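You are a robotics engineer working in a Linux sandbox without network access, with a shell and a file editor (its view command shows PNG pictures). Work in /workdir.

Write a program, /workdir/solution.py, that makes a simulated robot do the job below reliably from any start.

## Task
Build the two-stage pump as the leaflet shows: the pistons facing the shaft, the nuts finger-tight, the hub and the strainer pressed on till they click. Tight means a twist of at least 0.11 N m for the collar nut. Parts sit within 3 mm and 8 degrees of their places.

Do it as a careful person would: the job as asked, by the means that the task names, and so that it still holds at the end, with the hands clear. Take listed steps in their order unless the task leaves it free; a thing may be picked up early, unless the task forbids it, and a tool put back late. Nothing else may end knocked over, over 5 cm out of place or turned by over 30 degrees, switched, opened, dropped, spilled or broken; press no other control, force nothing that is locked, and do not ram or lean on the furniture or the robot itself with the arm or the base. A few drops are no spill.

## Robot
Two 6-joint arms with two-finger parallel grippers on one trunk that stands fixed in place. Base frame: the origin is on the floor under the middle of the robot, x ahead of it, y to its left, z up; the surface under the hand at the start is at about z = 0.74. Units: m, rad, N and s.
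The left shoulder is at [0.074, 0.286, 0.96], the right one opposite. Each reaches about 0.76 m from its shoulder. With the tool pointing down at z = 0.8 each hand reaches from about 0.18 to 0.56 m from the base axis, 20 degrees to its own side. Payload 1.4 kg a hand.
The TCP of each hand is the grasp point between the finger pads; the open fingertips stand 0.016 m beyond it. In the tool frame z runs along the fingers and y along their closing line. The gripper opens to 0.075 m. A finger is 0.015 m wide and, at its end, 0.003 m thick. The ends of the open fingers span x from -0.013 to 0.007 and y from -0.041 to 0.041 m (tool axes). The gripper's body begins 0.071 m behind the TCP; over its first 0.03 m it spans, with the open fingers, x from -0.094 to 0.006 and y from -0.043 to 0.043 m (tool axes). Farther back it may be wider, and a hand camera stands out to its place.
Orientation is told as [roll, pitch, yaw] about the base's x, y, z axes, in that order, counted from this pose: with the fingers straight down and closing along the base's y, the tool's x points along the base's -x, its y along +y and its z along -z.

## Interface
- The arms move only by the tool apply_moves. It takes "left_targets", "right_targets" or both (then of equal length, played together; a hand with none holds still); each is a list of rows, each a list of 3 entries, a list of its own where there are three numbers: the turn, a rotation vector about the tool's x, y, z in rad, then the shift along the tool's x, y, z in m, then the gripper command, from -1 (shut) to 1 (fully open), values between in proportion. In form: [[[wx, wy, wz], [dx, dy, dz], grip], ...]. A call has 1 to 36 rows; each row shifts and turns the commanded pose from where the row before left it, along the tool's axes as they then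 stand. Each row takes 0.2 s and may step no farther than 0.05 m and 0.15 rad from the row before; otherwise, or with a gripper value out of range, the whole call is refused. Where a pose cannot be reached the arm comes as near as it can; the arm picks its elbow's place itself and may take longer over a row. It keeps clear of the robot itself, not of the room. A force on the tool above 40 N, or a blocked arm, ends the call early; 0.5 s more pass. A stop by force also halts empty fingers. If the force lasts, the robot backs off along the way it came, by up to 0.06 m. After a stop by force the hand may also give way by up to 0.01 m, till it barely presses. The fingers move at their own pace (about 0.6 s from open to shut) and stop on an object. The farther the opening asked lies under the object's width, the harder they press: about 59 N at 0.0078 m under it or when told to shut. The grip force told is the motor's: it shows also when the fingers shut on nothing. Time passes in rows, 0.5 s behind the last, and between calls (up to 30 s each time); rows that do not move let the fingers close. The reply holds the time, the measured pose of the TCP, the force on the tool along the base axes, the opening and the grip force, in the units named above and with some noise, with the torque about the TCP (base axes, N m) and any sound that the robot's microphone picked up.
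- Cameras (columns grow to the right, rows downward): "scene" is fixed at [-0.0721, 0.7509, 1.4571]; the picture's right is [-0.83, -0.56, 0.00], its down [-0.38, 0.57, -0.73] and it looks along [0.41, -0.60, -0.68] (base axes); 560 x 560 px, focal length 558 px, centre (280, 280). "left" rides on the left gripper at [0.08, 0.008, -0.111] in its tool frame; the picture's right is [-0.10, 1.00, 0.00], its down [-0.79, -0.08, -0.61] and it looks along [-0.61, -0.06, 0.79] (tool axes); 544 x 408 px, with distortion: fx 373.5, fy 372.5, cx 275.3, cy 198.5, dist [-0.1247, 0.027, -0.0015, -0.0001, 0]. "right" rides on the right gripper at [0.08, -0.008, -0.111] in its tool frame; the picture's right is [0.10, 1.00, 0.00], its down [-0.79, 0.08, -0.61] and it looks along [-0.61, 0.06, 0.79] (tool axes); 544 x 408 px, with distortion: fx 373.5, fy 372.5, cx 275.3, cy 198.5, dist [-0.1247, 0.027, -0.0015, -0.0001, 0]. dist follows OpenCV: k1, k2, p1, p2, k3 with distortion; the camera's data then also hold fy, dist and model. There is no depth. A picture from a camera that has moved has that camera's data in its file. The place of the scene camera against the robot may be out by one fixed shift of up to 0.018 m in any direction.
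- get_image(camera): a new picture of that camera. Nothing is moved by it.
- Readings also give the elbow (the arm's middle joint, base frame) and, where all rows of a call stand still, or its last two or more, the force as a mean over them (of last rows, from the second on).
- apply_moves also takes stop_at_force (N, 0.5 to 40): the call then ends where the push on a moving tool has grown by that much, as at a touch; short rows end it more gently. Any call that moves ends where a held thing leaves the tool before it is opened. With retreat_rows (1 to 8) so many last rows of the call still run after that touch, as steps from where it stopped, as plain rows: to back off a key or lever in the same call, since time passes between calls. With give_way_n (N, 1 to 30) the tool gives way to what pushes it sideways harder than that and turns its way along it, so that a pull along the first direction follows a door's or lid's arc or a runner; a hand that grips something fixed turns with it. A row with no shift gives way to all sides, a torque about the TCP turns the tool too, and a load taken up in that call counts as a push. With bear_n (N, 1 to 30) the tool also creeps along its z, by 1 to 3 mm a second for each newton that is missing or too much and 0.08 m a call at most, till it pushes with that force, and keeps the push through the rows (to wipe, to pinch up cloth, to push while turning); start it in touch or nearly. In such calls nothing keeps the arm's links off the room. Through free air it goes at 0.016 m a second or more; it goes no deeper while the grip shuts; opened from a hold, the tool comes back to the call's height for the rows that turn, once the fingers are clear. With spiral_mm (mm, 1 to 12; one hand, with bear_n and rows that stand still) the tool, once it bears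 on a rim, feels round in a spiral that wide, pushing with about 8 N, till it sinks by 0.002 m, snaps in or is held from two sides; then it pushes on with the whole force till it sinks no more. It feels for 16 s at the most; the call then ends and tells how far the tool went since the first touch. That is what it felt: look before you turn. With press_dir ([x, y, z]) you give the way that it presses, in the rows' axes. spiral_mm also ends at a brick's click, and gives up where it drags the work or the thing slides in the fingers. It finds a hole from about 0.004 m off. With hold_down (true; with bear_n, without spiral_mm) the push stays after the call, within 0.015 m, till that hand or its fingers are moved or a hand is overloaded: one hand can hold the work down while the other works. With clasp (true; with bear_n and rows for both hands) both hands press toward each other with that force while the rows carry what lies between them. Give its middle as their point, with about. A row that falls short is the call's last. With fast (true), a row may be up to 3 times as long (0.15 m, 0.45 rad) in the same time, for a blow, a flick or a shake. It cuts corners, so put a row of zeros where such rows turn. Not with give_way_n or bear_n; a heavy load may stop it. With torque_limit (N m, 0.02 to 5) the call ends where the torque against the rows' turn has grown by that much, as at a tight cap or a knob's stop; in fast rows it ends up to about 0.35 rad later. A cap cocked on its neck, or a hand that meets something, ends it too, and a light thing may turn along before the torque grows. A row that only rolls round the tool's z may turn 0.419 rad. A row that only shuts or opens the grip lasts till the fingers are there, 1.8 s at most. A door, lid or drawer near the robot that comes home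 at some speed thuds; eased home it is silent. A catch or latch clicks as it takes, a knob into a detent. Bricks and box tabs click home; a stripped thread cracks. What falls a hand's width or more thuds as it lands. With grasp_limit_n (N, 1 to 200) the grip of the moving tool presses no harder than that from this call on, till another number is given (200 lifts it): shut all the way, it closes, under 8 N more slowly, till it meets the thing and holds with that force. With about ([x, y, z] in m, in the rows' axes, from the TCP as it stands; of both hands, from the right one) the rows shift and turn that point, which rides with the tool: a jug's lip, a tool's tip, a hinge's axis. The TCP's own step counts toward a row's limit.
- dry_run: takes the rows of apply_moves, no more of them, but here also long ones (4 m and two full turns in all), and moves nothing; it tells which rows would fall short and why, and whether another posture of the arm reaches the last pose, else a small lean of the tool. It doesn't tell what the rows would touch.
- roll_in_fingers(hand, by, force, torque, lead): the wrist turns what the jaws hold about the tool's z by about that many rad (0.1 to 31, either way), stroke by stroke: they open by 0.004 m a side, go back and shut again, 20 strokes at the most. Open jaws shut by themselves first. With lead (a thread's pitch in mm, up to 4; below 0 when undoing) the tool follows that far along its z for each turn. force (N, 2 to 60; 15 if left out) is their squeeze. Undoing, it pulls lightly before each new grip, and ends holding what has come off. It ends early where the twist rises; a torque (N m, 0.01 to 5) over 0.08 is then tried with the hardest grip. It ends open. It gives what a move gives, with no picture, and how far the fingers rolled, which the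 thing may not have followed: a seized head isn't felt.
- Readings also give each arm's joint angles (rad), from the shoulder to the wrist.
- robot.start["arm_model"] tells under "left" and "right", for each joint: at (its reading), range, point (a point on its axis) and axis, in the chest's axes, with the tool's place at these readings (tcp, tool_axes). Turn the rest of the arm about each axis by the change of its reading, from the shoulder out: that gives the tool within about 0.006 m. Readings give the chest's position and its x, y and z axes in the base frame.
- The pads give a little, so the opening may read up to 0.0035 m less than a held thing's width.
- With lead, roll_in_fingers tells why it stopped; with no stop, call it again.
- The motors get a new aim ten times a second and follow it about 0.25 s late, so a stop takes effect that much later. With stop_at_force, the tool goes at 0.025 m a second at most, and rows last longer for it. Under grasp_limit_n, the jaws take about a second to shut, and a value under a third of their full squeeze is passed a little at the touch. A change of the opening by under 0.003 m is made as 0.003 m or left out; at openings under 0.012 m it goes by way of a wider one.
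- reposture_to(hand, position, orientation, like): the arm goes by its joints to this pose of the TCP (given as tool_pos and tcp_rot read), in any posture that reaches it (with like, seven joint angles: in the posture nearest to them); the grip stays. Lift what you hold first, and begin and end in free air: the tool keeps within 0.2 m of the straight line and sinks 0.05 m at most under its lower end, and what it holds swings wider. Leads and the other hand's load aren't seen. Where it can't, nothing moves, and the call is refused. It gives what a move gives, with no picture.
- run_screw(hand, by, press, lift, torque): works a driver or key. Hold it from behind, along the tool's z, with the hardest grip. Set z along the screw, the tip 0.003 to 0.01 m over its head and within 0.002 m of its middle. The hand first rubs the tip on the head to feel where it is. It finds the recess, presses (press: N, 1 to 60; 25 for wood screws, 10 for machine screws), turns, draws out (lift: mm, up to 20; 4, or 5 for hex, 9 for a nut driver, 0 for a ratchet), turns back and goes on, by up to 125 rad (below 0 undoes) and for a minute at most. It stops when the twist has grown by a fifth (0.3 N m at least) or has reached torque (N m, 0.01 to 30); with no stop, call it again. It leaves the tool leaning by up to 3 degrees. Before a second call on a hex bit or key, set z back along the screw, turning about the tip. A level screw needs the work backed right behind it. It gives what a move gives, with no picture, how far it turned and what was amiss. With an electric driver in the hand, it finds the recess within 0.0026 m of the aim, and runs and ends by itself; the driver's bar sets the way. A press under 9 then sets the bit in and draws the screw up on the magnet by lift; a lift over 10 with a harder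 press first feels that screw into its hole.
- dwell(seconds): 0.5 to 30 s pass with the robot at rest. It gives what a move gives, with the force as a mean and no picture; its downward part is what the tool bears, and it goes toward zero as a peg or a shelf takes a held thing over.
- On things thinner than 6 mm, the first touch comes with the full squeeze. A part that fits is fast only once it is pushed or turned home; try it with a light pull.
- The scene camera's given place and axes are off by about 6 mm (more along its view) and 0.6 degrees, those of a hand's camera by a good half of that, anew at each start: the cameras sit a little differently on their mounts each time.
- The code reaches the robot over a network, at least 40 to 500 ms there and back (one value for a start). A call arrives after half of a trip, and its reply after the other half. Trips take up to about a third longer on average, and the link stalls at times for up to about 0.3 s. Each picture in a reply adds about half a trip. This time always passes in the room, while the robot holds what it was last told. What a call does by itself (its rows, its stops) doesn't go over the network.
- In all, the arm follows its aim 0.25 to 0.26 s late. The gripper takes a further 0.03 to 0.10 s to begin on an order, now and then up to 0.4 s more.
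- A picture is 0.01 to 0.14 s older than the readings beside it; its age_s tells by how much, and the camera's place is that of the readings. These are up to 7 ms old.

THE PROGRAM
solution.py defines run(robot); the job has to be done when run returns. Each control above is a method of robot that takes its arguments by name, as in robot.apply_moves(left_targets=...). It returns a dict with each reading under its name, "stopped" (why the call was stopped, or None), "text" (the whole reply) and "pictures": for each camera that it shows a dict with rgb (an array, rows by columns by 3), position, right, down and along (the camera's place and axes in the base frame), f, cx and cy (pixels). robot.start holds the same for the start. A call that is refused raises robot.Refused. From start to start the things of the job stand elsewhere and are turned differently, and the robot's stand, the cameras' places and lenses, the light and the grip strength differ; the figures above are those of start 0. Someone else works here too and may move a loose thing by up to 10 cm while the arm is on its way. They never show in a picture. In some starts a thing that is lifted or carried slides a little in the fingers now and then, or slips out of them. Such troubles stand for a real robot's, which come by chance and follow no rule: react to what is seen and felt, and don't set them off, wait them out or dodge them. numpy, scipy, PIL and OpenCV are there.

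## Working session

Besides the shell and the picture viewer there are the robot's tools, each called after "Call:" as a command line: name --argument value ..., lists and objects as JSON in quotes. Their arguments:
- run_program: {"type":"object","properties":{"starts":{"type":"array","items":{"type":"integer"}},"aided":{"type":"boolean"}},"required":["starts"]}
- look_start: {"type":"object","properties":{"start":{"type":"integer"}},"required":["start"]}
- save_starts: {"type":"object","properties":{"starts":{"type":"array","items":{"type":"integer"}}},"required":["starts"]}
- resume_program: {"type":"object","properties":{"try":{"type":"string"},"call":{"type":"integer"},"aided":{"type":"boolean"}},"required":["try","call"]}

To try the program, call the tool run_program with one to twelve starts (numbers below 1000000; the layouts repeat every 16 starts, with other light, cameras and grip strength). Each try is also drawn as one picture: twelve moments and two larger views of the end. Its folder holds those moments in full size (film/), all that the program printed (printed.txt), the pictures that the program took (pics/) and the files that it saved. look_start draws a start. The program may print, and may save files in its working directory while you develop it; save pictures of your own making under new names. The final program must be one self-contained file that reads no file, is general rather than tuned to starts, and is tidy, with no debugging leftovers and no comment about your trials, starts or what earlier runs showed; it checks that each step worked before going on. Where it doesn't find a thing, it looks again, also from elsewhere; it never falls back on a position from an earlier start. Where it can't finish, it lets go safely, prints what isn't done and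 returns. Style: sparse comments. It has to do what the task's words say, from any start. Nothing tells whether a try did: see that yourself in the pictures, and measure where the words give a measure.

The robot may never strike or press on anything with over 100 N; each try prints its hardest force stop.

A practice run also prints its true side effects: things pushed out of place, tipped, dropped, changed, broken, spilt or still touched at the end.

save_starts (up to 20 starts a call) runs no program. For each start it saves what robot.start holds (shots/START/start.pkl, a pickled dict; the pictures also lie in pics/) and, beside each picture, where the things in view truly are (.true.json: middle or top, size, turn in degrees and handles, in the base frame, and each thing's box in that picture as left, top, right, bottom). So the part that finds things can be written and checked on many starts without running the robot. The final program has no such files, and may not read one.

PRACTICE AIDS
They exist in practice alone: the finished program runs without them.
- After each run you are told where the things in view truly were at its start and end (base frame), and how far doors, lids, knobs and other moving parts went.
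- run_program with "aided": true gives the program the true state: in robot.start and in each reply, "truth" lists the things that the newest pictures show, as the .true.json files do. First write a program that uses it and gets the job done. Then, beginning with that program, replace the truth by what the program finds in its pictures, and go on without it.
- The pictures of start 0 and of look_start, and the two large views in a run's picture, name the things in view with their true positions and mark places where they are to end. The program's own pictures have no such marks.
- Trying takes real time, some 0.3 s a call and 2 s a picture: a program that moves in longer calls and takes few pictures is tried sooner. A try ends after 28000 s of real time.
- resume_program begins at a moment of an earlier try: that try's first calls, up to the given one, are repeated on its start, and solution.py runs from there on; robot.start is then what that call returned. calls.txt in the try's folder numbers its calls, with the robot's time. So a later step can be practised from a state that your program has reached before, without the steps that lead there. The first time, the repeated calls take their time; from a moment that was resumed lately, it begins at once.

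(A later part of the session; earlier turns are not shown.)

```bash
cd /workdir; cat src/80_job.py; cat dev/drv_lost.py; cat mk
```

```text
# ---------------------------------------------------------------- the leaflet's steps

STEPS = [IDLER, SHAFT, PLATE, ECCENTRIC, PISTON, PISTON, PISTON, CARRIER, NUT, NUT, NUT,
         BEARING, SPACER, HUB, STRAINER, SPIDER]
SNAPPING = (HUB, STRAINER)
PUSHES = {BEARING: (22, 12), SPIDER: (8, 14), HUB: (22, 30), STRAINER: (12, 30)}  # fingertips' span (mm), force (N)


class Job:
    def __init__(self, robot):
        self.scene = Scene()
        self.arms = [Arm(robot, side, self.scene) for side in ("left", "right")]
        self.survey = Survey(self.arms, self.scene)
        self.planner = Planner(self.arms, self.scene)
        self.handler = Handler(self.survey, self.planner)
        self.done, self.placed, self.spanner, self.considered = 0, None, None, []
        self.mishaps = (Trouble, robot.Refused, ValueError, IndexError, cv2.error)

    def persist(self, action, *arguments):
        """Runs an action, and again after each mishap."""
        for _ in range(14):
            try:
                self.handler.recover()
                return action(*arguments)
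            except self.mishaps as trouble:
                print(f"Trying again: {trouble}.")
                note("TROUBLE", trouble, "" if isinstance(trouble, Trouble) else __import__("traceback").format_exc())  #dbg
                reason = trouble
        raise Failure(reason)

    def seat(self, kind):
        on, fitted = self.scene.on_pump, self.scene.fitted
        if kind is IDLER:
            return Seat(kind, [on(0, -30, 21, yaw) for yaw in turns(30)], 15)
        if kind is SHAFT:
            mesh = 18 * DEG - yaw_of(inv(self.scene.pump) @ fitted(IDLER)[0].pose)
            return Seat(kind, [on(0, 0, 21, mesh + yaw) for yaw in turns(36)], 15, anchor=fitted(IDLER)[0])
        if kind is PLATE:
            return Seat(kind, [on(0, 0, 45.8)], 49.4)
        shaft = (fitted(SHAFT) + [Part(SHAFT, on(z=21))])[0]
        if kind is ECCENTRIC:
            return Seat(kind, [shaft.pose @ flat(1.5 * MM, 0, 42.6 * MM, yaw) for yaw in turns(36)], 13, anchor=shaft)
        if kind is PISTON:
            angle = STUDS[::-1][len(fitted(kind))]
            return Seat(kind, [on(*polar(STUD_RING, angle), 52.8, angle)], 42.4, 0.3)
        if kind is CARRIER:
            return Seat(kind, [on(0, 0, 78.7, yaw) for yaw in turns(120)], 17)
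        if kind is NUT:
            angle = STUDS[::-1][len(fitted(kind))]
            return Seat(kind, [on(*polar(STUD_RING, angle), 86, yaw) for yaw in turns(15)], 9, 5)
        if kind is STRAINER:
            return Seat(kind, [on(-88, 0, 32.6, yaw) for yaw in turns(15)], 13, 4)
        if kind is SPIDER:
            hub = (fitted(HUB) + [Part(HUB, on(z=107))])[0]
            return Seat(kind, [hub.pose @ flat(0, 0, 13 * MM, yaw) for yaw in turns(60)], 12, 5, 5, hub)
        level, *travel = {BEARING: (65.3, 22.6, 10, 9), SPACER: (76.2, 11.5), HUB: (86, 14, 6)}[kind]
        return Seat(kind, [shaft.pose @ flat(0, 0, level * MM, yaw) for yaw in turns(15)], *travel, anchor=shaft)

    def gather(self):
        """Fetches the parts that the growing pump would shut in; each is considered once."""
        while parts := [part for part in self.scene.loose() if part not in self.considered]:
            self.considered.append(parts[0])
            with contextlib.suppress(Failure):
                self.persist(self.bring_near, parts[0])

    def bring_near(self, part):
        if part in self.scene.loose() and self.planner.shut_in(part):
            note("GATHER", part.kind.name)  #dbg
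            self.handler.fetch(self.seat(part.kind), [part])

    def notches(self, arm, poses):
        """By how many notches the hand can turn the held nut clockwise from each of the poses."""
        places = np.array([pose @ flat(yaw=-k * NOTCH) for pose in poses for k in range(1, 9)])
        cost = pose_costs(arm, NUT, places, [Grasp(inv(arm.hold), 0.013, 0.021)], self.scene.relief([arm.load]))
        return np.cumprod(cost.reshape(-1, 8) < 6, 1).sum(1)

    def start_thread(self, arm, seat, start):
        """Sets the nut on its stud and turns it as far as the hand easily goes; gives its pose once it holds."""
        handler = self.handler
        for _ in range(3):
            if plan := self.planner.place(arm, seat.goals, -0.4 * np.minimum(self.notches(arm, seat.goals), 6)):
                start = plan.goal
            goal = handler.insert(arm, seat, start)
            slide = gaps(goal[None], (arm.pose @ arm.hold)[None])[0, :3] * [1, 1, 0]
            if norm(slide) > 2.5 * MM:
                arm.shift(slide)
                arm.press(6, 0.003)
                note("  slid", handler.height(arm, goal) * 1e3, gaps(goal[None], (arm.pose @ arm.hold)[None])[0] * 1e3, arm.force)  #dbg
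            if count := self.notches(arm, [arm.pose @ arm.hold])[0]:
                arm.move([turned(arm.aim, -Z * (k + 1) * NOTCH, goal[:3, 3]) for k in range(count)], torque_limit=TIGHT)
            pose = flat(*goal[:2, 3], goal[2, 3] + handler.height(arm, goal), yaw_of(arm.pose @ arm.hold))
            if arm.tug():
                return pose
            arm.rise(0.012)
            arm.check_load()
            handler.see_held(arm, arm.look(), loose=True)
        raise Trouble("the nut doesn't take the thread")

    def install(self, kind):
        """Puts a part in its place; gives it and the arm that did."""
        handler, seat = self.handler, self.seat(kind)
        plan = handler.fetch(seat)
        arm, part = plan.arm, plan.part
        self.scene.clicked = False
        goal = (self.start_thread if kind is NUT else handler.insert)(arm, seat, plan.goal)
        for force in (28, 30, 30) if kind in SNAPPING else () if kind is NUT else (10,):
            arm.press(force, 0.01 * (kind in SNAPPING))
            note("  home", handler.height(arm, goal) * 1e3, arm.force, sounds(arm))  #dbg
            if self.scene.clicked:
                break
        if kind in SNAPPING and not self.scene.clicked:
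            arm.relax()
            handler.see_held(arm, arm.look(), loose=True)
            if handler.height(arm, goal) > 7 * MM:
                raise Trouble(f"the {kind.name} stands on the rim of its place")
        handler.release(arm, kind in SNAPPING and self.scene.clicked)
        part.pose, part.fitted = goal, True
        self.scene.astray.clear()
        self.scene.sort_out()
        return part, arm

    def step(self, kind):
        """Fits one part; after a mishap it goes on from where things stand."""
        handler = self.handler
        if not (self.placed and self.placed[0].fitted and handler.inspect(*self.placed)):
            self.placed = self.install(kind)
            self.spanner = Spanner(handler, self.placed[0], self.scene.on_pump(z=86)[2, 3]) if kind is NUT else None
        part, arm = self.placed
        if kind is NUT:
            self.spanner.tighten()
        else:
            if kind in PUSHES and not (kind in SNAPPING and self.scene.clicked):
                arm = handler.push(part, *PUSHES[kind])
            if not handler.inspect(part, arm):
                raise Trouble(f"the {kind.name} isn't in its place")
            if kind in SNAPPING and not self.scene.clicked:
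                raise Trouble(f"the {kind.name} hasn't clicked")
        self.done, self.placed = self.done + 1, None

    def build(self):
        self.survey.calibrate()
        self.survey.find_parts()
        for kind in STEPS:
            self.gather()
            self.persist(self.step, kind)

    def clear_off(self):
        """Lets go of everything and takes both hands away from the work."""
        for arm in self.arms:
            for way in (self.handler.put_aside, self.handler.let_go):
                if arm.load and arm.holding:
                    with contextlib.suppress(*self.mishaps):
                        way(arm)
            arm.load = None
        for arm in self.arms:
            for relief in [self.survey.cover()] + ([self.scene.relief()] if self.scene.parts else []):
                with contextlib.suppress(*self.mishaps):
                    self.survey.park(arm, relief)


def run(robot):
    job = Job(robot)
    job = dbg_start(job)  #dbg
    try:
        job.build()
        print("The pump is built.")
    except (Failure, *job.mishaps) as reason:
        print(f"Stopped: {reason}. Not done: {', '.join(kind.name for kind in STEPS[job.done:])}.")
    finally:
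        job.clear_off()
def dbg_build(self):
    REC.n=389
    for arm in self.arms:
        arm._take(REC.start); arm.command=arm.reading; arm.grip=grip_for(arm.opening) if arm.opening>0.01 else -1.0
    part=self.scene.loose(PISTON)[0]
    arm=self.arms[0]
    part.pose=flat(0.449,0.025,0.88)
    self.scene.lose(part); arm.rise(0.05); self.survey.search(part.kind,part.middle)
    for kind in STEPS[self.done:STOP]:
        self.gather()
        self.persist(self.step,kind); save_state(self,str(self.done))
Job.build=dbg_build
#!/bin/bash
# ./mk [dbg DRIVER] [-r RUN:TAG]   or   ./mk final
cd /workdir; python - "$@" <<'P'
import glob,sys,re,symtable,builtins,pickle
a=sys.argv[1:]; res=None
if '-r' in a:
    i=a.index('-r'); run,tag=a[i+1].split(':'); del a[i:i+2]
    d=glob.glob('/workdir/runs/%s*'%(run if '_' in run else '%03d_'%int(run)))[0]; res=f'{d}/state_{tag}.pkl'
    print(d.split('/')[-1],[l for l in open(d+'/log.txt') if 'STATE %s '%tag in l])
stop=99
if '-s' in a:
    i=a.index('-s'); stop=int(a[i+1]); del a[i:i+2]
final=a==['final']
parts=[open(f).read().strip('\n') for f in sorted(glob.glob('src/*.py'))+([] if final else ['dev/%s.py'%x for x in a])]
s='\n\n\n'.join(parts)+'\n'
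s=''.join(l for l in s.splitlines(True) if not l.rstrip().endswith('#dbg')) if final else s+'RESUME=%r\nSTOP=%r\n'%(res,stop)
t=symtable.symtable(s,'s','exec'); g={x.get_name() for x in t.get_symbols() if x.is_assigned() or x.is_imported()}|set(dir(builtins))|({'CALLS'} if not final else set())
def walk(t):
    for x in t.get_symbols():
        if x.is_global() and x.get_name() not in g and not x.is_declared_global() and x.get_name()!='JOB': print('UNDEFINED',t.get_name(),x.get_name())
    for c in t.get_children(): walk(c)
walk(t); open('solution.py','w').write(s); print(s.count('\n'),'lines')
P
```

```bash
cd /workdir; cat src/75_handle.py
```

```text
# ---------------------------------------------------------------- taking, setting down and fitting one part

def squash(tool, middle, share):
    """How rubber gives way between the fingers."""
    about = frame(middle, tool[:3, :3])
    return about @ np.diag([1 + share / 2, 1 - share, 1, 1]) @ inv(about)


class Handler:
    def __init__(self, survey, planner):
        self.survey, self.planner, self.scene, self.arms = survey, planner, survey.scene, survey.arms

    def see_part(self, arm, view, part, spread):
        """Fits a resting part and tells whether it may still be there; its error in height is put down to the arm."""
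        part.advance(view.time)
        others = self.survey.nearby(arm, view, [part])
        if view.clear(carry(part.pose, part.kind.crown), others).mean() < 0.3:
            note("  hidden")  #dbg
            return True
        fit = refit(view, part.kind, part.pose, others, spread)
        note("  part", fit.quality, fit.weakest, fit.count, fit.state * 1e3)  #dbg
        show(view, "part", [(view, part.kind.shape, fit.move @ part.pose, others)])  #dbg
        if fit.quality < 0.33 - glare(part.kind) * 0.7 or fit.count < 40:
            return False
        upright, part.pose = part.upright, fit.move @ part.pose
        if part.kind is PLATE:
            spin_plate(view, part, others)
        if upright:
            part.pose = shifted(part.pose, -Z * fit.state[2])
            arm.offset = frame(-Z * fit.state[2]) @ arm.offset
        return True

    def see_held(self, arm, view, loose=False, needed=True):
        """Fits the part in the fingers, where it may have slid."""
        part, kind, pose = arm.load, arm.load.kind, view.tool @ arm.hold
        axis = pose[:3, 2] if abs(arm.hold[1, 2]) < 0.8 else -view.tool[:3, 2]
        across = unit(np.cross(view.tool[:3, 1], axis))
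        about = frame(carry(view.tool, Z * 0.01), np.c_[across, np.cross(axis, across), axis])
        others, spin, fits = self.survey.nearby(arm, view, [part]), 2 if kind.period else 0, []
        for share in (0, 0.04, 0.08) if kind is SPIDER else (0,):
            sights = [(view, kind.shape, squash(view.tool, carry(pose, kind.shape.middle), share) @ pose, others)]
            fits.append((Fit(sights, about, sizes((1.2, 0.4, 1.2), (0.3, 0.8, spin)), (5, 3, 2)), sights))
        note("  squash", [pair[0].quality for pair in fits]) if kind is SPIDER else 0  #dbg
        fit, sights = max(fits, key=lambda pair: pair[0].quality)
        slid = best_fit(sights, about, sizes((2.5, 0.4, 2.5), (0.3, 0.8, spin)), (5, 3, 2),
                        scatter(sizes((1.5, 0, 2), 0), 6))
        sigma = sizes((3, 2, 3), (15, 5, 8)) if loose else sizes((3, 0.5, 4), (0.5, 6, 2 * spin))
        wide = best_fit(sights, about, sigma, (10, 6, 3, 2), scatter(sigma, 24 if loose or fit.quality < 0.4 else 4))
        note("  held", fit.quality, fit.count, fit.state * 1e3, "slid", slid.quality, "wide", wide.quality, wide.state * 1e3)  #dbg
        for other in (slid, wide):
            if other.quality > fit.quality + 0.04 + (0.004 if loose else 0.012) * norm(other.state[3:5]) / DEG:
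                fit = other
        part.pose = fit.move @ pose
        if kind is PLATE:
            part.pose = Fit([(view, PLATE_HOLES, part.pose, others + [(PLATE_BOSS, part.pose)])], part.pose,
                            sizes(0, (0, 0, 2)), (5, 3, 2)).move @ part.pose
        show(view, "held", [(view, kind.shape, part.pose, others)])  #dbg
        if fit.quality > 0.25:
            arm.hold = inv(view.tool) @ part.pose
        elif needed:
            raise Trouble(f"the {kind.name} isn't seen in the hand")
        return fit.quality > 0.25

    def see_fitted(self, arm, view, part):
        """Follows a fitted part, which may lean and turn in its play."""
        kind, others = part.kind, self.survey.nearby(arm, view, [part])
        if kind is SHAFT and not self.scene.fitted(ECCENTRIC):
            spin_shaft(view, part, others)
        sigma = sizes(0.3, (0.7, 0.7, 4 if kind.period else 0))
        starts = [sizes(0, (0, 0, turn)) for turn in ((0, 9, -9, 18) if kind in (IDLER, HUB) else (0,))]
        if kind is NUT:
            sigma = sizes((0.3, 0.3, 4), (0, 0, 20))
            starts = [sizes((0, 0, drop), (0, 0, turn)) for drop in (0, -2.5) for turn in (0, 20, -20)]
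        fit = best_fit([(view, kind.shape, part.pose, others)], part.pose, sigma, (6, 3, 2), starts)
        note("  fitted", kind.name, fit.quality, fit.count, fit.state * 1e3, untwist(inv(self.scene.pump) @ fit.move @ part.pose) * 1e3)  #dbg
        show(view, "fitted", [(view, kind.shape, fit.move @ part.pose, others)])  #dbg
        if kind is NUT and fit.quality < 0.5 and self.askew(view, part, others, fit.quality):
            return False
        if fit.quality > 0.3:
            part.pose = fit.move @ part.pose
        return fit.quality > 0.3

    def askew(self, view, nut, others, square):
        """Tells whether a nut only hangs on its stud's tip, and then counts it as loose again."""
        tip = frame(np.r_[nut.pose[:2, 3], self.scene.on_pump(z=95)[2, 3]])
        pose = flat(*tip[:2, 3], tip[2, 3] - 2.5 * MM)
        starts = [untwist(frame(rotation=rot(np.r_[polar(tilt * DEG, way), 0]) @ rot(Z * spin * DEG)))
                  for tilt in (9, 26) for way in turns(45) for spin in (-15, 15)]
        fit = best_fit([(view, NUT.shape, pose, others)], tip, sizes(1.5, (25, 25, 30)), (8, 5, 3, 2), starts)
        middle = carry(inv(pose) @ fit.move @ pose, NUT.shape.middle)
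        note("  askew", fit.quality, middle * 1e3, tilt_of(fit.move @ pose) / DEG)  #dbg
        if fit.quality > max(square + 0.12, 0.42) and norm(middle[:2]) > 1.6 * MM:
            nut.pose, nut.fitted = fit.move @ pose, False
            self.scene.sort_out()
        return not nut.fitted

    def approach(self, plan):
        """Looks at the part from above; tells whether the plan still holds."""
        arm, part, scene = plan.arm, plan.part, self.scene
        relief, pose, opening = scene.relief(), part.pose @ plan.grasp.pose, plan.grasp.opening + 0.03
        self.survey.make_way(arm, relief)
        least = max(relief.rise(pose[None], hand_cloud(min(opening, SPAN)), MARGIN)[0], 0) + HEADROOM
        above = [shifted(pose, Z * height) for height in np.linspace(max(least + 0.007, 0.045), least, 5)]
        arm.travel(above[np.argmax(np.minimum(arm.chain.solve(above)[1], -0.02))], relief, opening)
        view, known = arm.look(), set(scene.guesses)
        self.survey.locate(arm, view)
        seen = take_stock(view, scene, close=True)
        show(view, "stock", [(view, *other.solid, ()) for other in scene.loose()])  #dbg
        note("  seen", [other.kind.name for other in seen], gaps((part.pose @ plan.grasp.pose)[None], pose[None])[0] * 1e3)  #dbg
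        if part not in scene.parts or part not in seen and not self.see_part(arm, view, part, 5):
            part.belief *= part in seen
            scene.sort_out()
            self.survey.search(part.kind, part.middle)
            for found in set(scene.loose(part.kind)) - known:
                found.trail = part.trail + found.trail
            return False
        part.advance(view.time + 6)
        note("  trail", part.trail[-3:]) if len(part.trail) > 1 else 0  #dbg
        cost = pose_costs(arm, part.kind, part.pose[None], [plan.grasp], scene.relief([part]))[0, 0]
        moved = gaps((part.pose @ plan.grasp.pose)[None], pose[None])[0]
        return cost < plan.cost + 0.8 and norm(moved[:3]) < 0.02 and norm(moved[3:]) < 0.25

    def hover(self, arm, part, grasp):
        """Brings the fingertips just over the part and looks at it closely; gives the pose of the grasp."""
        pose = part.pose @ grasp.pose
        arm.failures.append(pose)
        height = max(self.scene.relief().rise(pose[None], hand_cloud(grasp.opening), 8)[0], 0) + 5 * MM
        arm.grip = grip_for(grasp.opening)
        arm.nudge(shifted(pose, Z * height))
        for _ in range(2):
            if not self.see_part(arm, arm.look(), part, 2.5):
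                raise Trouble(f"the {part.kind.name} isn't where it was")
            part.advance(self.scene.time + 4)
            pose = part.pose @ grasp.pose
            far = norm(arm.gap(pose)[:2]) > 4 * MM
            arm.settle(shifted(pose, Z * height), MM, 3)
            if not far:
                break
        part.advance(self.scene.time + 3)
        return part.pose @ grasp.pose

    def grab(self, arm, part, grasp):
        pose = self.hover(arm, part, grasp)
        if arm.sink(pose) > 2.5 * MM:
            raise Trouble(f"the fingers meet something by the {part.kind.name}")
        hold, squeeze = inv(arm.pose) @ part.pose, 6 if part.kind is SPIDER else 200
        hold[1, 3] = inv(grasp.pose)[1, 3]
        tips_over = grasp.skew and abs((grasp.slant @ hold)[1, 3]) < 6 * MM
        arm.shut(min(squeeze, 8) if tips_over else squeeze)
        note("  closed", arm.opening * 1e3, grasp.width * 1e3, grasp.skew * 1e3, untwist(inv(arm.pose) @ part.pose @ grasp.pose) * 1e3, arm.force)  #dbg
        under, over = (8 if part.kind is SPIDER else 6) * MM, grasp.skew + (3 if part.upright else 5.5) * MM
        if not max(grasp.width - under, 1.5 * MM) < arm.opening < grasp.width + over:
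            self.back_off(arm, part, grasp)
            raise Trouble(f"the fingers miss the {part.kind.name}")
        arm.take(part, hold, grasp)
        arm.shift(Z * 0.012)
        if arm.squeeze < squeeze:
            arm.shut(squeeze)
            note("  squeezed", arm.opening * 1e3)  #dbg
        arm.check_load()
        if grasp.skew and arm.opening < grasp.width + grasp.skew / 2 - MM:
            arm.hold = grasp.slant @ hold
        self.see_held(arm, arm.look(), loose=grasp.price > 0.9)
        arm.failures.pop()

    def back_off(self, arm, part, grasp):
        """After a grasp in vain, looks at the place again, and elsewhere too if it has misled before."""
        self.scene.misses += [(part.kind, part.middle)] * (arm.opening < 1.5 * MM)
        arm.open(grasp.opening)
        self.withdraw(arm, part)
        self.survey.review(part)
        part.belief = min(part.belief, self.scene.trust(part))
        self.scene.sort_out()
        if part.kind in self.scene.missing():
            self.survey.search(part.kind, part.middle)

    def drag(self, arm, part, hook, way):
        arm.sink(shifted(self.hover(arm, part, hook), Z * 4 * MM), MM)
        arm.press(3, 0.008)
        start = arm.pose
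        arm.press(2, aims=between(arm.aim, shifted(arm.aim, way), 0.006))
        note("  dragged", way * 1e3, (arm.pose - start)[:3, 3] * 1e3, (start - part.pose @ hook.pose)[:3, 3] * 1e3, arm.force, sounds(arm))  #dbg
        part.pose, part.range = shifted(part.pose, (arm.pose - start)[:3, 3] * [1, 1, 0]), 0.3
        self.scene.sort_out()
        arm.relax()
        self.withdraw(arm, part)

    @staticmethod
    def withdraw(arm, part):
        rise = Relief([carry(part.pose, part.kind.skin)]).rise(arm.pose[None], arm.cloud(), 8)[0]
        arm.rise(max(rise, 0) + 8 * MM)

    def release(self, arm, fast=False):
        """A part that sits fast is let go as the push ends, so that the hand can't lever it out."""
        part = arm.load
        arm.grip = grip_for(arm.passing) if fast else arm.grip
        arm.relax()
        part.pose = arm.pose @ arm.hold
        arm.open(arm.passing)
        arm.load = None
        self.withdraw(arm, part)

    def set_down(self, arm, goal):
        part, relief = arm.load, self.scene.relief([arm.load])
        arm.travel(shifted(goal, Z * 0.015) @ inv(arm.hold), relief)
        seen = self.see_held(arm, arm.look(), needed=False)
        arm.settle(shifted(goal, Z * 0.008) @ inv(arm.hold), 2 * MM)
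        arm.press(4, 0.014)
        arm.check_load()
        note("  down", self.height(arm, goal) * 1e3)  #dbg
        self.release(arm)
        part.pose = shifted(goal, (part.pose[:3, 3] - goal[:3, 3]) * [1, 1, 0])
        part.belief, part.range, part.spins = 5.0, 0.3, 0.0
        self.scene.sort_out()
        if not (seen and part.upright):
            self.doubt(part)

    def doubt(self, part):
        """Notes that a part may have rolled on since it was let go."""
        part.belief = 0.9
        self.scene.astray.add(part.kind)
        self.scene.sort_out()

    def let_go(self, arm):
        """Lowers what the arm holds onto whatever is under it."""
        part = arm.load
        for _ in range(2):
            arm.press(4, 0.08)
        self.release(arm)
        self.doubt(part)

    def put_aside(self, arm, seat=None):
        """Sets down what the arm holds, upright if it can."""
        part, planner = arm.load, self.planner
        plan = seat and seat.kind is part.kind and planner.place(arm, *planner.stages(part, seat))
        plan = plan or planner.place(arm, *planner.stands(part))
        plan = plan or planner.place(arm, *planner.stands(part, tilt_of(arm.pose @ arm.hold)))
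        if plan:
            self.set_down(arm, plan.goal)
        else:
            self.let_go(arm)

    def fetch(self, seat, parts=None):
        """Ends with a part held so that it can go to the seat. Given parts are only stood where that is easy."""
        watched = None
        for _ in range(10):
            if not self.scene.loose(seat.kind):
                self.survey.search(seat.kind, self.scene.pump[:3, 3])
            loose = self.scene.loose(seat.kind)
            for part in loose:
                part.advance(self.scene.time + (6 if watched and watched[1] is part else 16))
            in_the_way = [part for part in loose if self.scene.by_pump(part, 0.07)]
            if not (plan := self.planner.choose(seat, parts or in_the_way or loose, not parts)):
                self.survey.review((parts or in_the_way or loose)[0])
                raise Trouble(f"no way is found to take the {seat.kind.name}")
            arm, part, way = plan.arm, plan.part, (plan.goal - plan.part.pose)[:3, 3]
            note(part.kind.name, arm.side, plan.cost, plan.final, "tool", (part.pose @ plan.grasp.pose)[2, :2] / -DEG, part.middle, plan.grasp.width * 1e3)  #dbg
            gap = arm.gap(part.pose @ plan.grasp.pose)
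            there = watched == (arm, part) and norm(gap[:2]) < 0.015 and norm(gap[3:]) < 0.3
            watched = None if there or self.approach(plan) else (arm, part)
            if watched and parts and part not in self.scene.parts:
                return None
            if watched:
                continue
            if not plan.grasp.width:
                self.drag(arm, part, plan.grasp, way)
                continue
            self.grab(arm, part, plan.grasp)
            direct = plan.final and self.planner.place(arm, seat.goals, seat=seat)
            if direct:
                return direct
            planned = not plan.final and self.planner.place(arm, plan.goal[None])
            if planned and planned.cost < plan.cost:
                self.set_down(arm, plan.goal)
            else:
                self.put_aside(arm, seat)
            if parts and part in parts and part.upright:
                return None
        raise Trouble(f"the {seat.kind.name} can't be taken")

    @staticmethod
    def height(arm, goal):
        return (arm.pose @ arm.hold)[2, 3] - goal[2, 3] + max(arm.force[2], 0) / RIGIDITY

    def sight(self, arm, seat):
        """Sees pump, held part and seat anew; gives the goal."""
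        arm.check_load()
        view = arm.look()
        self.survey.locate(arm, view)
        self.see_held(arm, view)
        if seat.kind is SHAFT:
            spin_shaft(view, arm.load, self.survey.nearby(arm, view, [arm.load]))
            arm.hold = inv(view.tool) @ arm.load.pose
            self.see_held(arm, view)
        if seat.anchor:
            before = seat.anchor.pose
            self.see_fitted(arm, view, seat.anchor)
            seat.follow(seat.anchor.pose @ inv(before))
        return seat.nearest(arm.load.pose)

    def align(self, arm, seat, offset, within):
        """Brings the held part to that offset from its seat, by what the camera sees of both."""
        for _ in range(3):
            goal = self.sight(arm, seat)
            gap = gaps(shifted(goal, offset)[None], (arm.pose @ arm.hold)[None])[0]
            note("  align", gap * 1e3)  #dbg
            if norm(gap[:2]) < within and norm(gap[3:]) < 25 * within:
                break
            arm.settle(shifted(goal, offset) @ inv(arm.hold), 0.7 * within, 4)
            if norm(gap[:2]) < 2 * within and norm(gap[3:]) < 50 * within:
                break
        return goal

    def lower(self, arm, goal, short):
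        """Presses lightly for as long as the part sinks; tells whether it has come near enough to the goal."""
        before = np.inf
        while before - 1.5 * MM > (height := self.height(arm, goal)) > short + 2.5 * MM:
            before = height
            arm.press(6, height)
            arm.check_load()
            note("  press", self.height(arm, goal) * 1e3, gaps(goal[None], (arm.pose @ arm.hold)[None])[0] * 1e3, arm.force, sounds(arm))  #dbg
        return height <= short + 2.5 * MM

    def mesh(self, arm, seat, goal):
        """Twists the shaft to and fro on the idler's teeth; failing that, the seat is turned for the next try."""
        arm.press(6, aims=[turned(arm.aim, Z * angle, goal[:3, 3])
                           for angle in np.r_[0:16:4, 16:-16:-4, -16:1:4] * DEG])
        note("  mesh", self.height(arm, goal) * 1e3, arm.force, sounds(arm))  #dbg
        if self.lower(arm, goal, seat.short):
            return True
        seat.goals = seat.goals @ flat(yaw=SHAFT.period / 4)
        return False

    def insert(self, arm, seat, goal):
        """Lowers the held part till it bears on its seat; gives the goal. Later tries allow for the hand's drift
        on its way down, and aim a little long or short, as the camera judges distance least well."""
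        part, relief = arm.load, self.scene.relief([arm.load])
        height = max(relief.rise(goal[None], part.kind.cloud, 4)[0], seat.mouth) + 7 * MM
        arm.travel(shifted(goal, Z * height) @ inv(arm.hold), relief)
        goal, height = self.align(arm, seat, Z * height, 1.2 * MM), seat.mouth + 3 * MM
        arm.sink(shifted(goal, Z * height) @ inv(arm.hold))
        ahead, drift = unit((goal - arm.pose @ arm.mount)[:3, 3] * [1, 1, 0]), np.zeros(3)
        for attempt, beyond in enumerate(np.array([0, 0, 1.2, -1.2, 2.4, -2.4]) * MM):
            height = max(height, self.height(arm, goal))
            goal = self.align(arm, seat, Z * height + ahead * beyond - drift, 0.5 * MM)
            if self.lower(arm, goal, seat.short):
                return goal
            miss = (arm.pose @ arm.hold - goal)[:3, 3] * [1, 1, 0] - ahead * beyond
            drift += 0.7 * miss * (norm(miss) < 3.5 * MM)
            if part.kind is SHAFT and self.mesh(arm, seat, goal):
                return goal
            arm.press(8 + 3 * (attempt % 3), spiral_mm=2 + min(attempt, 3))
            note("  spiral", self.height(arm, goal) * 1e3, arm.force, sounds(arm))  #dbg
            if self.lower(arm, goal, seat.short):
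                return goal
            height = self.height(arm, goal) + 3 * MM
            arm.relax()
            arm.shift(Z * 4 * MM)
        raise Trouble(f"the {part.kind.name} doesn't go into its place")

    def push(self, part, width, force):
        """Pushes a fitted part home with the fingertips `width` apart; gives the arm that did."""
        top, others = part.kind.height / MM, self.scene.relief([part])
        grip = Grip(width, top, top + 8, slack=0)
        grasps = [grasp for pitch in PITCHES for grasp in grip.grasps(turns(15), pitch * DEG)]
        poses, plans = part.pose @ poses_of(grasps), []
        for arm in self.arms:
            cost = pose_costs(arm, part.kind, part.pose[None], grasps, others)[0]
            cost += 0.3 * norm(gaps(poses, arm.pose[None]))
            plans.append(Plan(cost.min(), arm, part, grasps[cost.argmin()], poses[cost.argmin()]))
        if not (plan := cheapest(plans)):
            raise Failure(f"no hand has room to push the {part.kind.name} home")
        arm, relief, above = plan.arm, self.scene.relief(), shifted(plan.goal, Z * 0.012)
        self.survey.make_way(arm, relief)
        arm.travel(above, relief, width * MM)
        self.survey.locate(arm, arm.look())
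        arm.settle(above, MM, 3)
        arm.press(force, 0.012)
        height = max(arm.force[2], 0) / RIGIDITY - arm.gap(plan.goal)[2]
        note("  pushed", height * 1e3, arm.force, sounds(arm))  #dbg
        arm.relax()
        arm.rise(0.015)
        if height > 2.5 * MM:
            raise Trouble(f"the {part.kind.name} isn't home")
        return arm

    def inspect(self, part, arm):
        """Looks at a fitted part, from elsewhere if need be; tells whether it has stayed in its place."""
        survey, relief = self.survey, self.scene.relief()
        rise = max(relief.rise(arm.aim[None], hand_cloud(SPAN), 6)[0] + 5 * MM, 0)
        arm.travel(shifted(arm.aim, Z * rise), relief, SPAN)
        for yaw in (None, 0, 50, -50):
            if view := arm.look() if yaw is None else survey.peek(arm, part.middle, yaw, 0.91):
                survey.locate(arm, view)
                if self.see_fitted(arm, view, part) or not part.fitted:
                    return part.fitted
        self.scene.lose(part)
        survey.search(part.kind, part.middle)
        return False

    def recover(self):
        """Frees the hands after a mishap."""
        for arm in self.arms:
            part = arm.load
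            if part and arm.holding:
                self.put_aside(arm)
            elif part:
                arm.load, part.pose = None, arm.pose @ arm.hold
                self.scene.lose(part)
                arm.rise(0.05)
                self.survey.search(part.kind, part.middle)
            rise = self.scene.relief().rise(arm.pose[None], arm.cloud(), MARGIN)[0]
            if rise > 0:
                arm.rise(rise + HEADROOM)
```

```bash
cd /workdir; cat src/20_view.py; tail -12 src/55_detect.py; sed -n 1,60p src/60_plan.py; cat dev/dbg.py
```

```text
# ---------------------------------------------------------------- pictures and model fitting

def behind_trunk(eyes, points):
    """Whether the edge of the trunk's plate hides each point from its eye."""
    above, depth = eyes[..., 2] - 0.87, eyes[..., 2] - points[..., 2]
    edge = eyes + (points - eyes) * (above / np.maximum(depth, MM))[..., None]
    return (above > 0) & (depth > above) & (edge[..., 0] < 0.176) & (np.abs(edge[..., 1]) < 0.45)


class View:
    """A picture with the pose of its camera; `blocked` marks the pixels that show the fingers."""

    def __init__(self, picture):
        self.rgb = picture["rgb"][:290]
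        axes = np.array([picture["right"], picture["down"], picture["along"]], float).T
        self.told = frame(picture["position"], Rotation.from_matrix(axes).as_matrix())
        self.pose = self.told
        self.focal = np.array([picture["f"], picture.get("fy", picture["f"])])
        self.centre = np.array([picture["cx"], picture["cy"]])
        self.dist = np.array(picture.get("dist", np.zeros(5)), float)
        self.blocked = np.zeros(self.rgb.shape[:2], bool)
        self._slopes = self._tints = None

    def shrunk(self, scale):
        small = copy.copy(self)
        small.rgb = cv2.resize(self.rgb, None, fx=scale, fy=scale, interpolation=cv2.INTER_AREA)
        small.blocked = cv2.resize(self.blocked.astype(np.uint8), small.rgb.shape[1::-1]) > 0
        small.focal, small.centre = self.focal * scale, (self.centre + 0.5) * scale - 0.5
        small._slopes = small._tints = None
        return small

    @property
    def slopes(self):
        if self._slopes is None:
            tone = cv2.GaussianBlur(np.sqrt(self.rgb.astype(np.float32) + 10) * 16, (0, 0), 0.6)
            self._slopes = [cv2.Scharr(tone, cv2.CV_32F, *order, scale=1 / 32) for order in ((1, 0), (0, 1))]
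        return self._slopes

    @property
    def tints(self):
        """How WARM and how GREY each pixel is; the green mat is neither."""
        if self._tints is None:
            red, green, blue = np.moveaxis(cv2.GaussianBlur(self.rgb.astype(np.float32), (0, 0), 0.7), 2, 0)
            total = red + green + blue + 40
            warm = np.clip(((red - blue) / total - 0.06) / 0.07, 0, 1)
            mat = np.clip(((green - red) / total - 0.02) / 0.05, 0, 1)
            self._tints = np.array([warm, 1 - np.maximum(warm, mat)])
        return self._tints

    def layers(self):
        """How much of an edge lies near each pixel, for eight directions of its normal; then WARM and GREY."""
        gx, gy = self.slopes
        xx, xy, yy = (cv2.transform(product, np.full((1, 3), 1 / 3)) for product in (gx * gx, gx * gy, gy * gy))
        edges = []
        for cos, sin in polar(1.0, np.arange(8) * math.pi / 8).tolist():
            across = xx * cos ** 2 + xy * (2 * cos * sin) + yy * sin ** 2
            edge = cv2.dilate((across / (xx + yy + 1e-6)) ** 3 * across / (across + 36), np.ones((3, 3)))
            edges.append(cv2.GaussianBlur(edge, (0, 0), 0.9))
        return np.concatenate([np.array(edges) - 0.5 * np.roll(edges, 4, 0), self.tints]) * ~self.blocked

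    def pixels(self, points):
        local = (points - self.pose[:3, 3]) @ self.pose[:3, :3]
        x, y = np.moveaxis(np.clip(local[..., :2] / np.maximum(local[..., 2:], 1e-3), -1.3, 1.3), -1, 0)
        k1, k2, p1, p2, k3 = self.dist
        r2 = x * x + y * y
        gain = 1 + r2 * (k1 + r2 * (k2 + r2 * k3))
        return np.stack([x * gain + 2 * p1 * x * y + p2 * (r2 + 2 * x * x),
                         y * gain + p1 * (r2 + 2 * y * y) + 2 * p2 * x * y], -1) * self.focal + self.centre

    def on_level(self, pixels, height):
        matrix = np.array([[self.focal[0], 0, self.centre[0]], [0, self.focal[1], self.centre[1]], [0, 0, 1]])
        plain = cv2.undistortPoints(np.array(pixels, float).reshape(-1, 1, 2), matrix, self.dist)[:, 0]
        rays = np.c_[plain, np.ones(len(plain))] @ self.pose[:3, :3].T
        return self.pose[:3, 3] + rays * ((height - self.pose[2, 3]) / np.minimum(rays[:, 2], -1e-3))[:, None]

    def normals(self, points, tangents):
        """The pixels of edge samples, their normals in the picture and their lengths in pixels to the metre."""
        pixels = self.pixels(points)
        along = (self.pixels(points + tangents * 1e-4) - pixels) * 1e4
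        return pixels, unit(along)[..., ::-1] * [1, -1], norm(along)

    def shows(self, pixels, margin=3):
        size = np.array(self.rgb.shape[1::-1])
        cell = np.clip(np.round(pixels), 0, size - 1).astype(int)
        return ((pixels > margin) & (pixels < size - 1 - margin)).all(-1) & ~self.blocked[cell[..., 1], cell[..., 0]]

    def clear(self, points, others):
        """Which of the points are in the picture and hidden by none of the (shape, pose) pairs."""
        seen = self.shows(self.pixels(points)) & ~behind_trunk(self.pose[:3, 3], points)
        for shape, pose in others:
            if seen.any():
                back = inv(pose)
                seen[seen] = ~shape.hides(carry(back, points[seen]), carry(back, self.pose[:3, 3]))
        return seen

    def edges(self, shape, pose, others=()):
        """Visible edge samples of a shape: their indices, places, pixels, normals in the picture and weights."""
        index = shape.outline(carry(inv(pose), self.pose[:3, 3]))
        index = index[self.clear(carry(pose, shape.points[index] + shape.away[index] * 1.3 * MM), others)]
        points = carry(pose, shape.points[index])
        pixels, normals, length = self.normals(points, shape.tangents[index] @ pose[:3, :3].T)
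        length = np.minimum(length * norm(points - self.pose[:3, 3]) / self.focal[0], 1)
        return index, points, pixels, normals, shape.weights[index] * length

    def crossings(self, pixels, normals, reach):
        """Offsets and strengths of the picture's edges that lie across each normal."""
        offsets = np.arange(-reach - 0.5, reach + 0.6, 0.5)
        grid = (pixels[:, None] + normals[:, None] * offsets[:, None]).astype(np.float32)
        gx, gy = (cv2.remap(slope, grid, None, cv2.INTER_LINEAR) for slope in self.slopes)
        across = ((gx * normals[:, :1, None] + gy * normals[:, 1:, None]) ** 2).mean(2)
        power = np.sqrt(across)
        left, middle, right = power[:, :-2], power[:, 1:-1], power[:, 2:]
        aligned = (across / ((gx ** 2 + gy ** 2).mean(2) + 1e-6))[:, 1:-1] ** 2
        strength = (middle > left) & (middle >= right) & self.shows(grid[:, 1:-1], 1)
        strength = strength * aligned * middle ** 2 / (middle ** 2 + 5.0 ** 2)
        return offsets[1:-1] + 0.25 * (left - right) / np.minimum(left - 2 * middle + right, -1e-6), strength


class Fit:
    """The pose at which some shapes lie on the edges of the pictures.

    Each sight is (view, shape, pose, others). All poses are moved alike: by `move`, a twist in the frame `about`
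    whose expected size is `sigma`.
    """

    def __init__(self, sights, about, sigma, reaches=(6, 3, 2), start=None):
        sigma = np.maximum(sigma, 1e-7)
        prior = np.diag(sigma ** -2.0)
        state = np.zeros(6) if start is None else np.array(start, float)
        self.quality, self.weakest, self.count, self.info = 0.0, 0.0, 0.0, np.zeros((6, 6))
        for reach in reaches:
            rows = [row for row in (self._rows(sight, about, state, reach) for sight in sights) if row]
            if not rows:
                break
            jacobian, offsets, strength, weight, normals = (np.concatenate(column) for column in zip(*rows))
            step = np.zeros(6)
            for blur in np.geomspace(reach * 0.55, max(0.6, reach * 0.2), 7):
                pull = strength * np.exp(-0.5 * ((offsets - (jacobian @ step)[:, None]) / blur) ** 2)
                total = pull.sum(1)
                aim = (pull * offsets).sum(1) / (total + 1e-9)
                trust = weight * total / (total + 0.25) / (1.5 + blur) ** 2
                self.info = jacobian.T @ (jacobian * trust[:, None])
                step = np.linalg.solve(self.info + prior, jacobian.T @ (trust * aim) - prior @ state)
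            state = state + step
            match = (strength * np.exp(-0.5 * (offsets - (jacobian @ step)[:, None]) ** 2 / 0.9 ** 2)).max(1)
            self.count = weight.sum()
            self.quality = (weight * match).sum() / (self.count + 5)
            shares = weight * (polar(1.0, np.arange(6) * math.pi / 6) @ normals.T) ** 4
            self.weakest = (shares @ match / (shares.sum(1) + 2)).min()
        self.state = state
        self.spread = np.sqrt(np.diag(np.linalg.inv(self.info + prior)))  #dbg
        self.move = about @ twist(state) @ inv(about)

    @staticmethod
    def _rows(sight, about, state, reach):
        view, shape, pose, others = sight
        moved = about @ twist(state)
        move = moved @ inv(about)
        _, points, pixels, normals, weight = view.edges(shape, move @ pose, others)
        if len(points) == 0:
            return None
        axes = about[:3, :3].T
        nudges = [np.broadcast_to(axis, points.shape) for axis in axes]
        nudges += [np.cross(axis, points - moved[:3, 3]) for axis in axes]
        jacobian = np.stack([((view.pixels(points + 1e-5 * nudge) - pixels) * normals).sum(1) * 1e5
                             for nudge in nudges], 1)
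        return (jacobian, *view.crossings(pixels, normals, reach), weight, normals)


def layer_of(normals):
    return np.round(np.arctan2(normals[..., 1], normals[..., 0]) * 8 / math.pi).astype(int) % 8


def best_fit(sights, about, sigma, reaches, starts, enough=1.0):
    best = None
    for start in starts:
        fit = Fit(sights, about, sigma, reaches, start)
        if best is None or fit.quality > best.quality:
            best = fit
        if best.quality > enough:
            break
    return best


def scatter(sigma, count):
    return np.vstack([np.zeros(6), np.random.default_rng(0).normal(0, sigma, (count - 1, 6))])


def sizes(shift, turn):
    return np.r_[np.broadcast_to(shift, 3) * MM, np.broadcast_to(turn, 3) * DEG]
        seen.append(part)
    for part in [part for part in scene.guesses if not part.fitted and part not in seen]:
        if close and shifts and norm(part.middle - view.tool[:3, 3]) < 0.16 and not scene.by_pump(part):
            part.pose = shifted(part.pose, np.median(shifts, 0) * [1, 1, 0])
        others = scene.solids([part] + [other for other in scene.parts if other not in seen and not other.fitted
                                        and norm(other.middle - part.middle) < 0.02])
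        near = norm(part.middle - view.pose[:3, 3]) < 0.36
        if near and view.clear(carry(part.pose, part.kind.crown), others).mean() > 0.85:
            if refit(view, part.kind, part.pose, others, 3).quality < 0.35 - glare(part.kind):
                part.belief = part.belief * 0.4 - 0.3
    scene.sort_out()
    return seen
# ---------------------------------------------------------------- choosing arm, grasp and pose

PITCHES = [0, 7, 14, 20, 25, 29, 33, 40]
STEEPEST = {SHAFT: 27, STRAINER: 27, NUT: 35}
TIPPING = 70 * DEG
BARE = Relief()


class Seat:
    """Where a part belongs. On its way down it has to find a hole or pin `mouth` mm above the goal. A light push
    may leave it `short` mm above the goal, and the fingers may be held up by `leeway` mm. The goals move with the
    `anchor`, if there is one."""

    def __init__(self, kind, goals, mouth, short=2.5, leeway=0, anchor=None):
        self.kind, self.goals, self.anchor = kind, np.array(goals), anchor
        self.mouth, self.short, self.leeway = mouth * MM, short * MM, leeway * MM

    def nearest(self, pose):
        return self.goals[norm(gaps(self.goals, pose[None])).argmin()]

    def awkward(self, poses):
        """A cost for leaning the hand so far that the part won't readily go in."""
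        pitch = pitch_of(poses) / DEG
        return 3.5 * ((pitch < -15) | (pitch > STEEPEST.get(self.kind, 90)))

    def follow(self, change):
        if self.kind is SHAFT:
            self.goals = self.goals @ flat(yaw=-yaw_of(change))
        else:
            self.goals = change @ self.goals


class Plan:
    def __init__(self, cost, arm, part, grasp, goal):
        self.cost, self.arm, self.part, self.grasp, self.goal, self.final = cost, arm, part, grasp, goal, False


def cheapest(plans):
    return min((plan for plan in plans if plan and plan.cost < np.inf), key=lambda plan: plan.cost, default=None)


@functools.cache
def level_grasps(kind):
    grip, grasps = kind.grips[0], []
    for pitch in PITCHES + [-12, -24]:
        grasps += grip.grasps(grip.yaws, pitch * DEG)
        grasps += grip.grasps(grip.yaws, pitch * DEG, rise=5 * MM, price=0.4) * (kind is PISTON)
    return grasps


@functools.cache
def rough_grasps(kind):
    """Also shallow, steep and lopsided ones, which do for fetching a part from an awkward place."""
    grasps, first = list(level_grasps(kind)), kind.grips[0]
    for pitch in (46, 52, 60, -36):
        grasps += first.grasps(first.yaws, pitch * DEG)
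    for grip in kind.grips:
        for flip in (0, math.pi)[:1 if len(grip.yaws) > 30 else 2]:
            for pitch in (0, 14, 26, 38, -14):
                for rise in (0, 11.5 * MM - grip.low)[:1 + (grip.low < 10 * MM)]:
import os, pickle, time, io, sys
np.set_printoptions(precision=2,suppress=True,linewidth=220)
class Rec:
    def __init__(s,robot,n=0): s.robot=robot; s.start=robot.start; s.n=n; s.Refused=robot.Refused; s.last=robot.start; s.seen=None; s.cpu=time.process_time(); globals().update(CALLS=open('mycalls.txt','w'),LOG=open('log.txt','w'))
    def __getattr__(s,name):
        f=getattr(s.robot,name)
        def call(**kw):
            t0=time.time(); c0=time.process_time(); r=f(**kw); s.n+=1
            rows=kw.get('left_targets') or kw.get('right_targets') or []; side='left' if 'left_targets' in kw else 'right'
            extra=[l[:200] for l in r.get('text','').split('\n') if not l.startswith(('time','left_','right_','chest','left joints','right joints','stops so far'))] if name!='get_image' else ''
            CALLS.write(f"{s.n} {name} {side if rows else ''} rows {len(rows)} {({k:v for k,v in kw.items() if 'targets' not in k})} cpu {c0-s.cpu:.2f} wall {time.time()-t0:.2f} sim {r.get('time_s',0)-s.last['time_s'] if 'time_s' in r else 0:.1f} | {r.get(side+'_tool_pos')} {r.get(side+'_wrist_force')} {r.get(side+'_wrist_torque')} op {r.get(side+'_opening')} | {r.get('stopped') or ''} {extra or ''}\n"); CALLS.flush(); s.cpu=time.process_time()
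            if 'time_s' in r: s.last=r
            if 'truth' in r and r['truth']: s.seen=r['truth']
            return r
        return call
REC=LOG=None; T0=time.time(); SHOWN=[0]
def fmt(a):
    if isinstance(a,(float,np.floating)): return '%.3g'%a
    if isinstance(a,np.ndarray): return '['+' '.join(('%.1f' if np.abs(a).max()>1.5 else '%.3f')%v for v in a.ravel())+']'
    if isinstance(a,list): return ' '.join(fmt(v) for v in a)
    return str(a)
def note(*a): print(f'{REC.n if REC else 0:4d}',*[fmt(v) for v in a],flush=True,file=LOG)
def sounds(arm):
    return [l[:160] for l in arm.reply['text'].split('\n') if not l.startswith(('time','left_','right_','chest','left joints','right joints','stopped in','stops so'))]
def show(view,tag,sights):
    if REC is None: return
    os.makedirs('v',exist_ok=True); SHOWN[0]+=1
    px=[view.edges(*s[1:])[2] for s in sights]
    pickle.dump(dict(rgb=view.rgb,px=px,tag=tag,n=REC.n,pose=view.pose,tool=view.tool,side=view.arm.side,opening=view.opening,mount=view.arm.mount,
       truth=getattr(REC,'seen',None),solids=[(name_of(s[1]),s[2]) for s in sights],others=[(name_of(o[0]),o[1]) for o in sights[0][3]],
       cam=dict(focal=view.focal,centre=view.centre,dist=view.dist),pump=JOB.scene.pump),open(f'v/{REC.n:04d}_{SHOWN[0]:04d}_{tag}.pkl','wb'))
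def named():
    d={'HOUSING':HOUSING}
    for k in KINDS: d['K:'+k.name]=k; d['S:'+k.name]=k.shape
    for n,v in globals().items():
        if isinstance(v,Shape): d[n]=v
    return d
def name_of(o): return next((n for n,v in named().items() if v is o),'?')
def save_state(job,tag):
    keep=job.mishaps; job.mishaps=None
    try: save_state_(job,tag)
    finally: job.mishaps=keep
def save_state_(job,tag):
    ids={id(v):n for n,v in named().items()}; ids[id(REC)]='REC'
    for n,v in globals().items():
        if isinstance(v,type) and v.__module__==Job.__module__: ids[id(v)]='C:'+n
    class P(pickle.Pickler):
        def persistent_id(s,o): return ids.get(id(o))
        def reducer_override(s,o):
            if id(type(o)) in ids: return (object.__new__,(type(o),),{k:({} if k=='_grown' else None if k in('_slopes','_tints') else v) for k,v in o.__dict__.items()})
            return NotImplemented
def load_state(path):
    d=named(); d['REC']=REC
    class U(pickle.Unpickler):
        def persistent_load(s,n): return globals()[n[2:]] if n.startswith('C:') else d[n]
    REC.n,job=U(open(path,'rb')).load(); return job
def truth_parts(T):
    out=[]
    for t in T:
        k=[k for k in KINDS if k.name==t['name']][0]; yaw=(t['yaw']+(90 if k in(PLATE,CARRIER) else 0))*DEG
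        R=rot(Z*yaw) if t['tilt']<45 else rot(Z*(yaw+math.pi/2))@rot(Y*t['tilt']*DEG)
        out.append(Part(k,frame(np.array(t['centre'])-R@((k.shape.low+k.shape.high)/2),R)))
        if t['tilt']<45: out[-1].pose[2,3]=t['foot_top_z'][0]
    return out

def dbg_lead(arm):
    if REC: CALLS.write('      lead %s\n'%fmt(gaps(arm.command[None],arm.reading[None])[0]*1e3))

def dbg_start(job):
    global REC,JOB
    REC=Rec(job.arms[0].robot)
    if RESUME:
        job=load_state(RESUME); job.done=getattr(job,'done',len(job.scene.fitted()))
        for a in job.arms: a.scene=job.scene; a.__dict__.setdefault('failures',[]); a.__dict__.setdefault('told_mounts',[])
        job.scene.ground=Scene().ground; job.scene.__dict__.setdefault('astray',set()); job.scene.__dict__.setdefault('misses',[]); job.scene.__dict__.setdefault('clicked',False); job.placed=None; job.__dict__.setdefault('considered',[]); job.mishaps=(Trouble,REC.Refused,ValueError,IndexError,cv2.error)
        job.scene.__dict__.setdefault('time',REC.start['time_s'])
        for p in job.scene.guesses: p.__dict__.setdefault('time',REC.start['time_s']-30); p.__dict__.setdefault('trail',[np.r_[p.time,p.middle]])
        for v in job.survey.views: v.__dict__.setdefault('time',0.0)
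    for a in job.arms: a.robot=REC
    JOB=job; return job

def dbg_build(self):
    if self.scene.pump is None:
        self.survey.calibrate(); save_state(self,"cal")
    if self.survey.views:
        self.survey.find_parts()
        note([(p.kind.name, round(float(p.belief), 1)) for p in self.scene.parts]); save_state(self,"survey")
    for kind in STEPS[self.done:STOP]:
        self.gather()
        self.persist(self.step,kind); save_state(self,str(self.done))
Job.build=dbg_build
```

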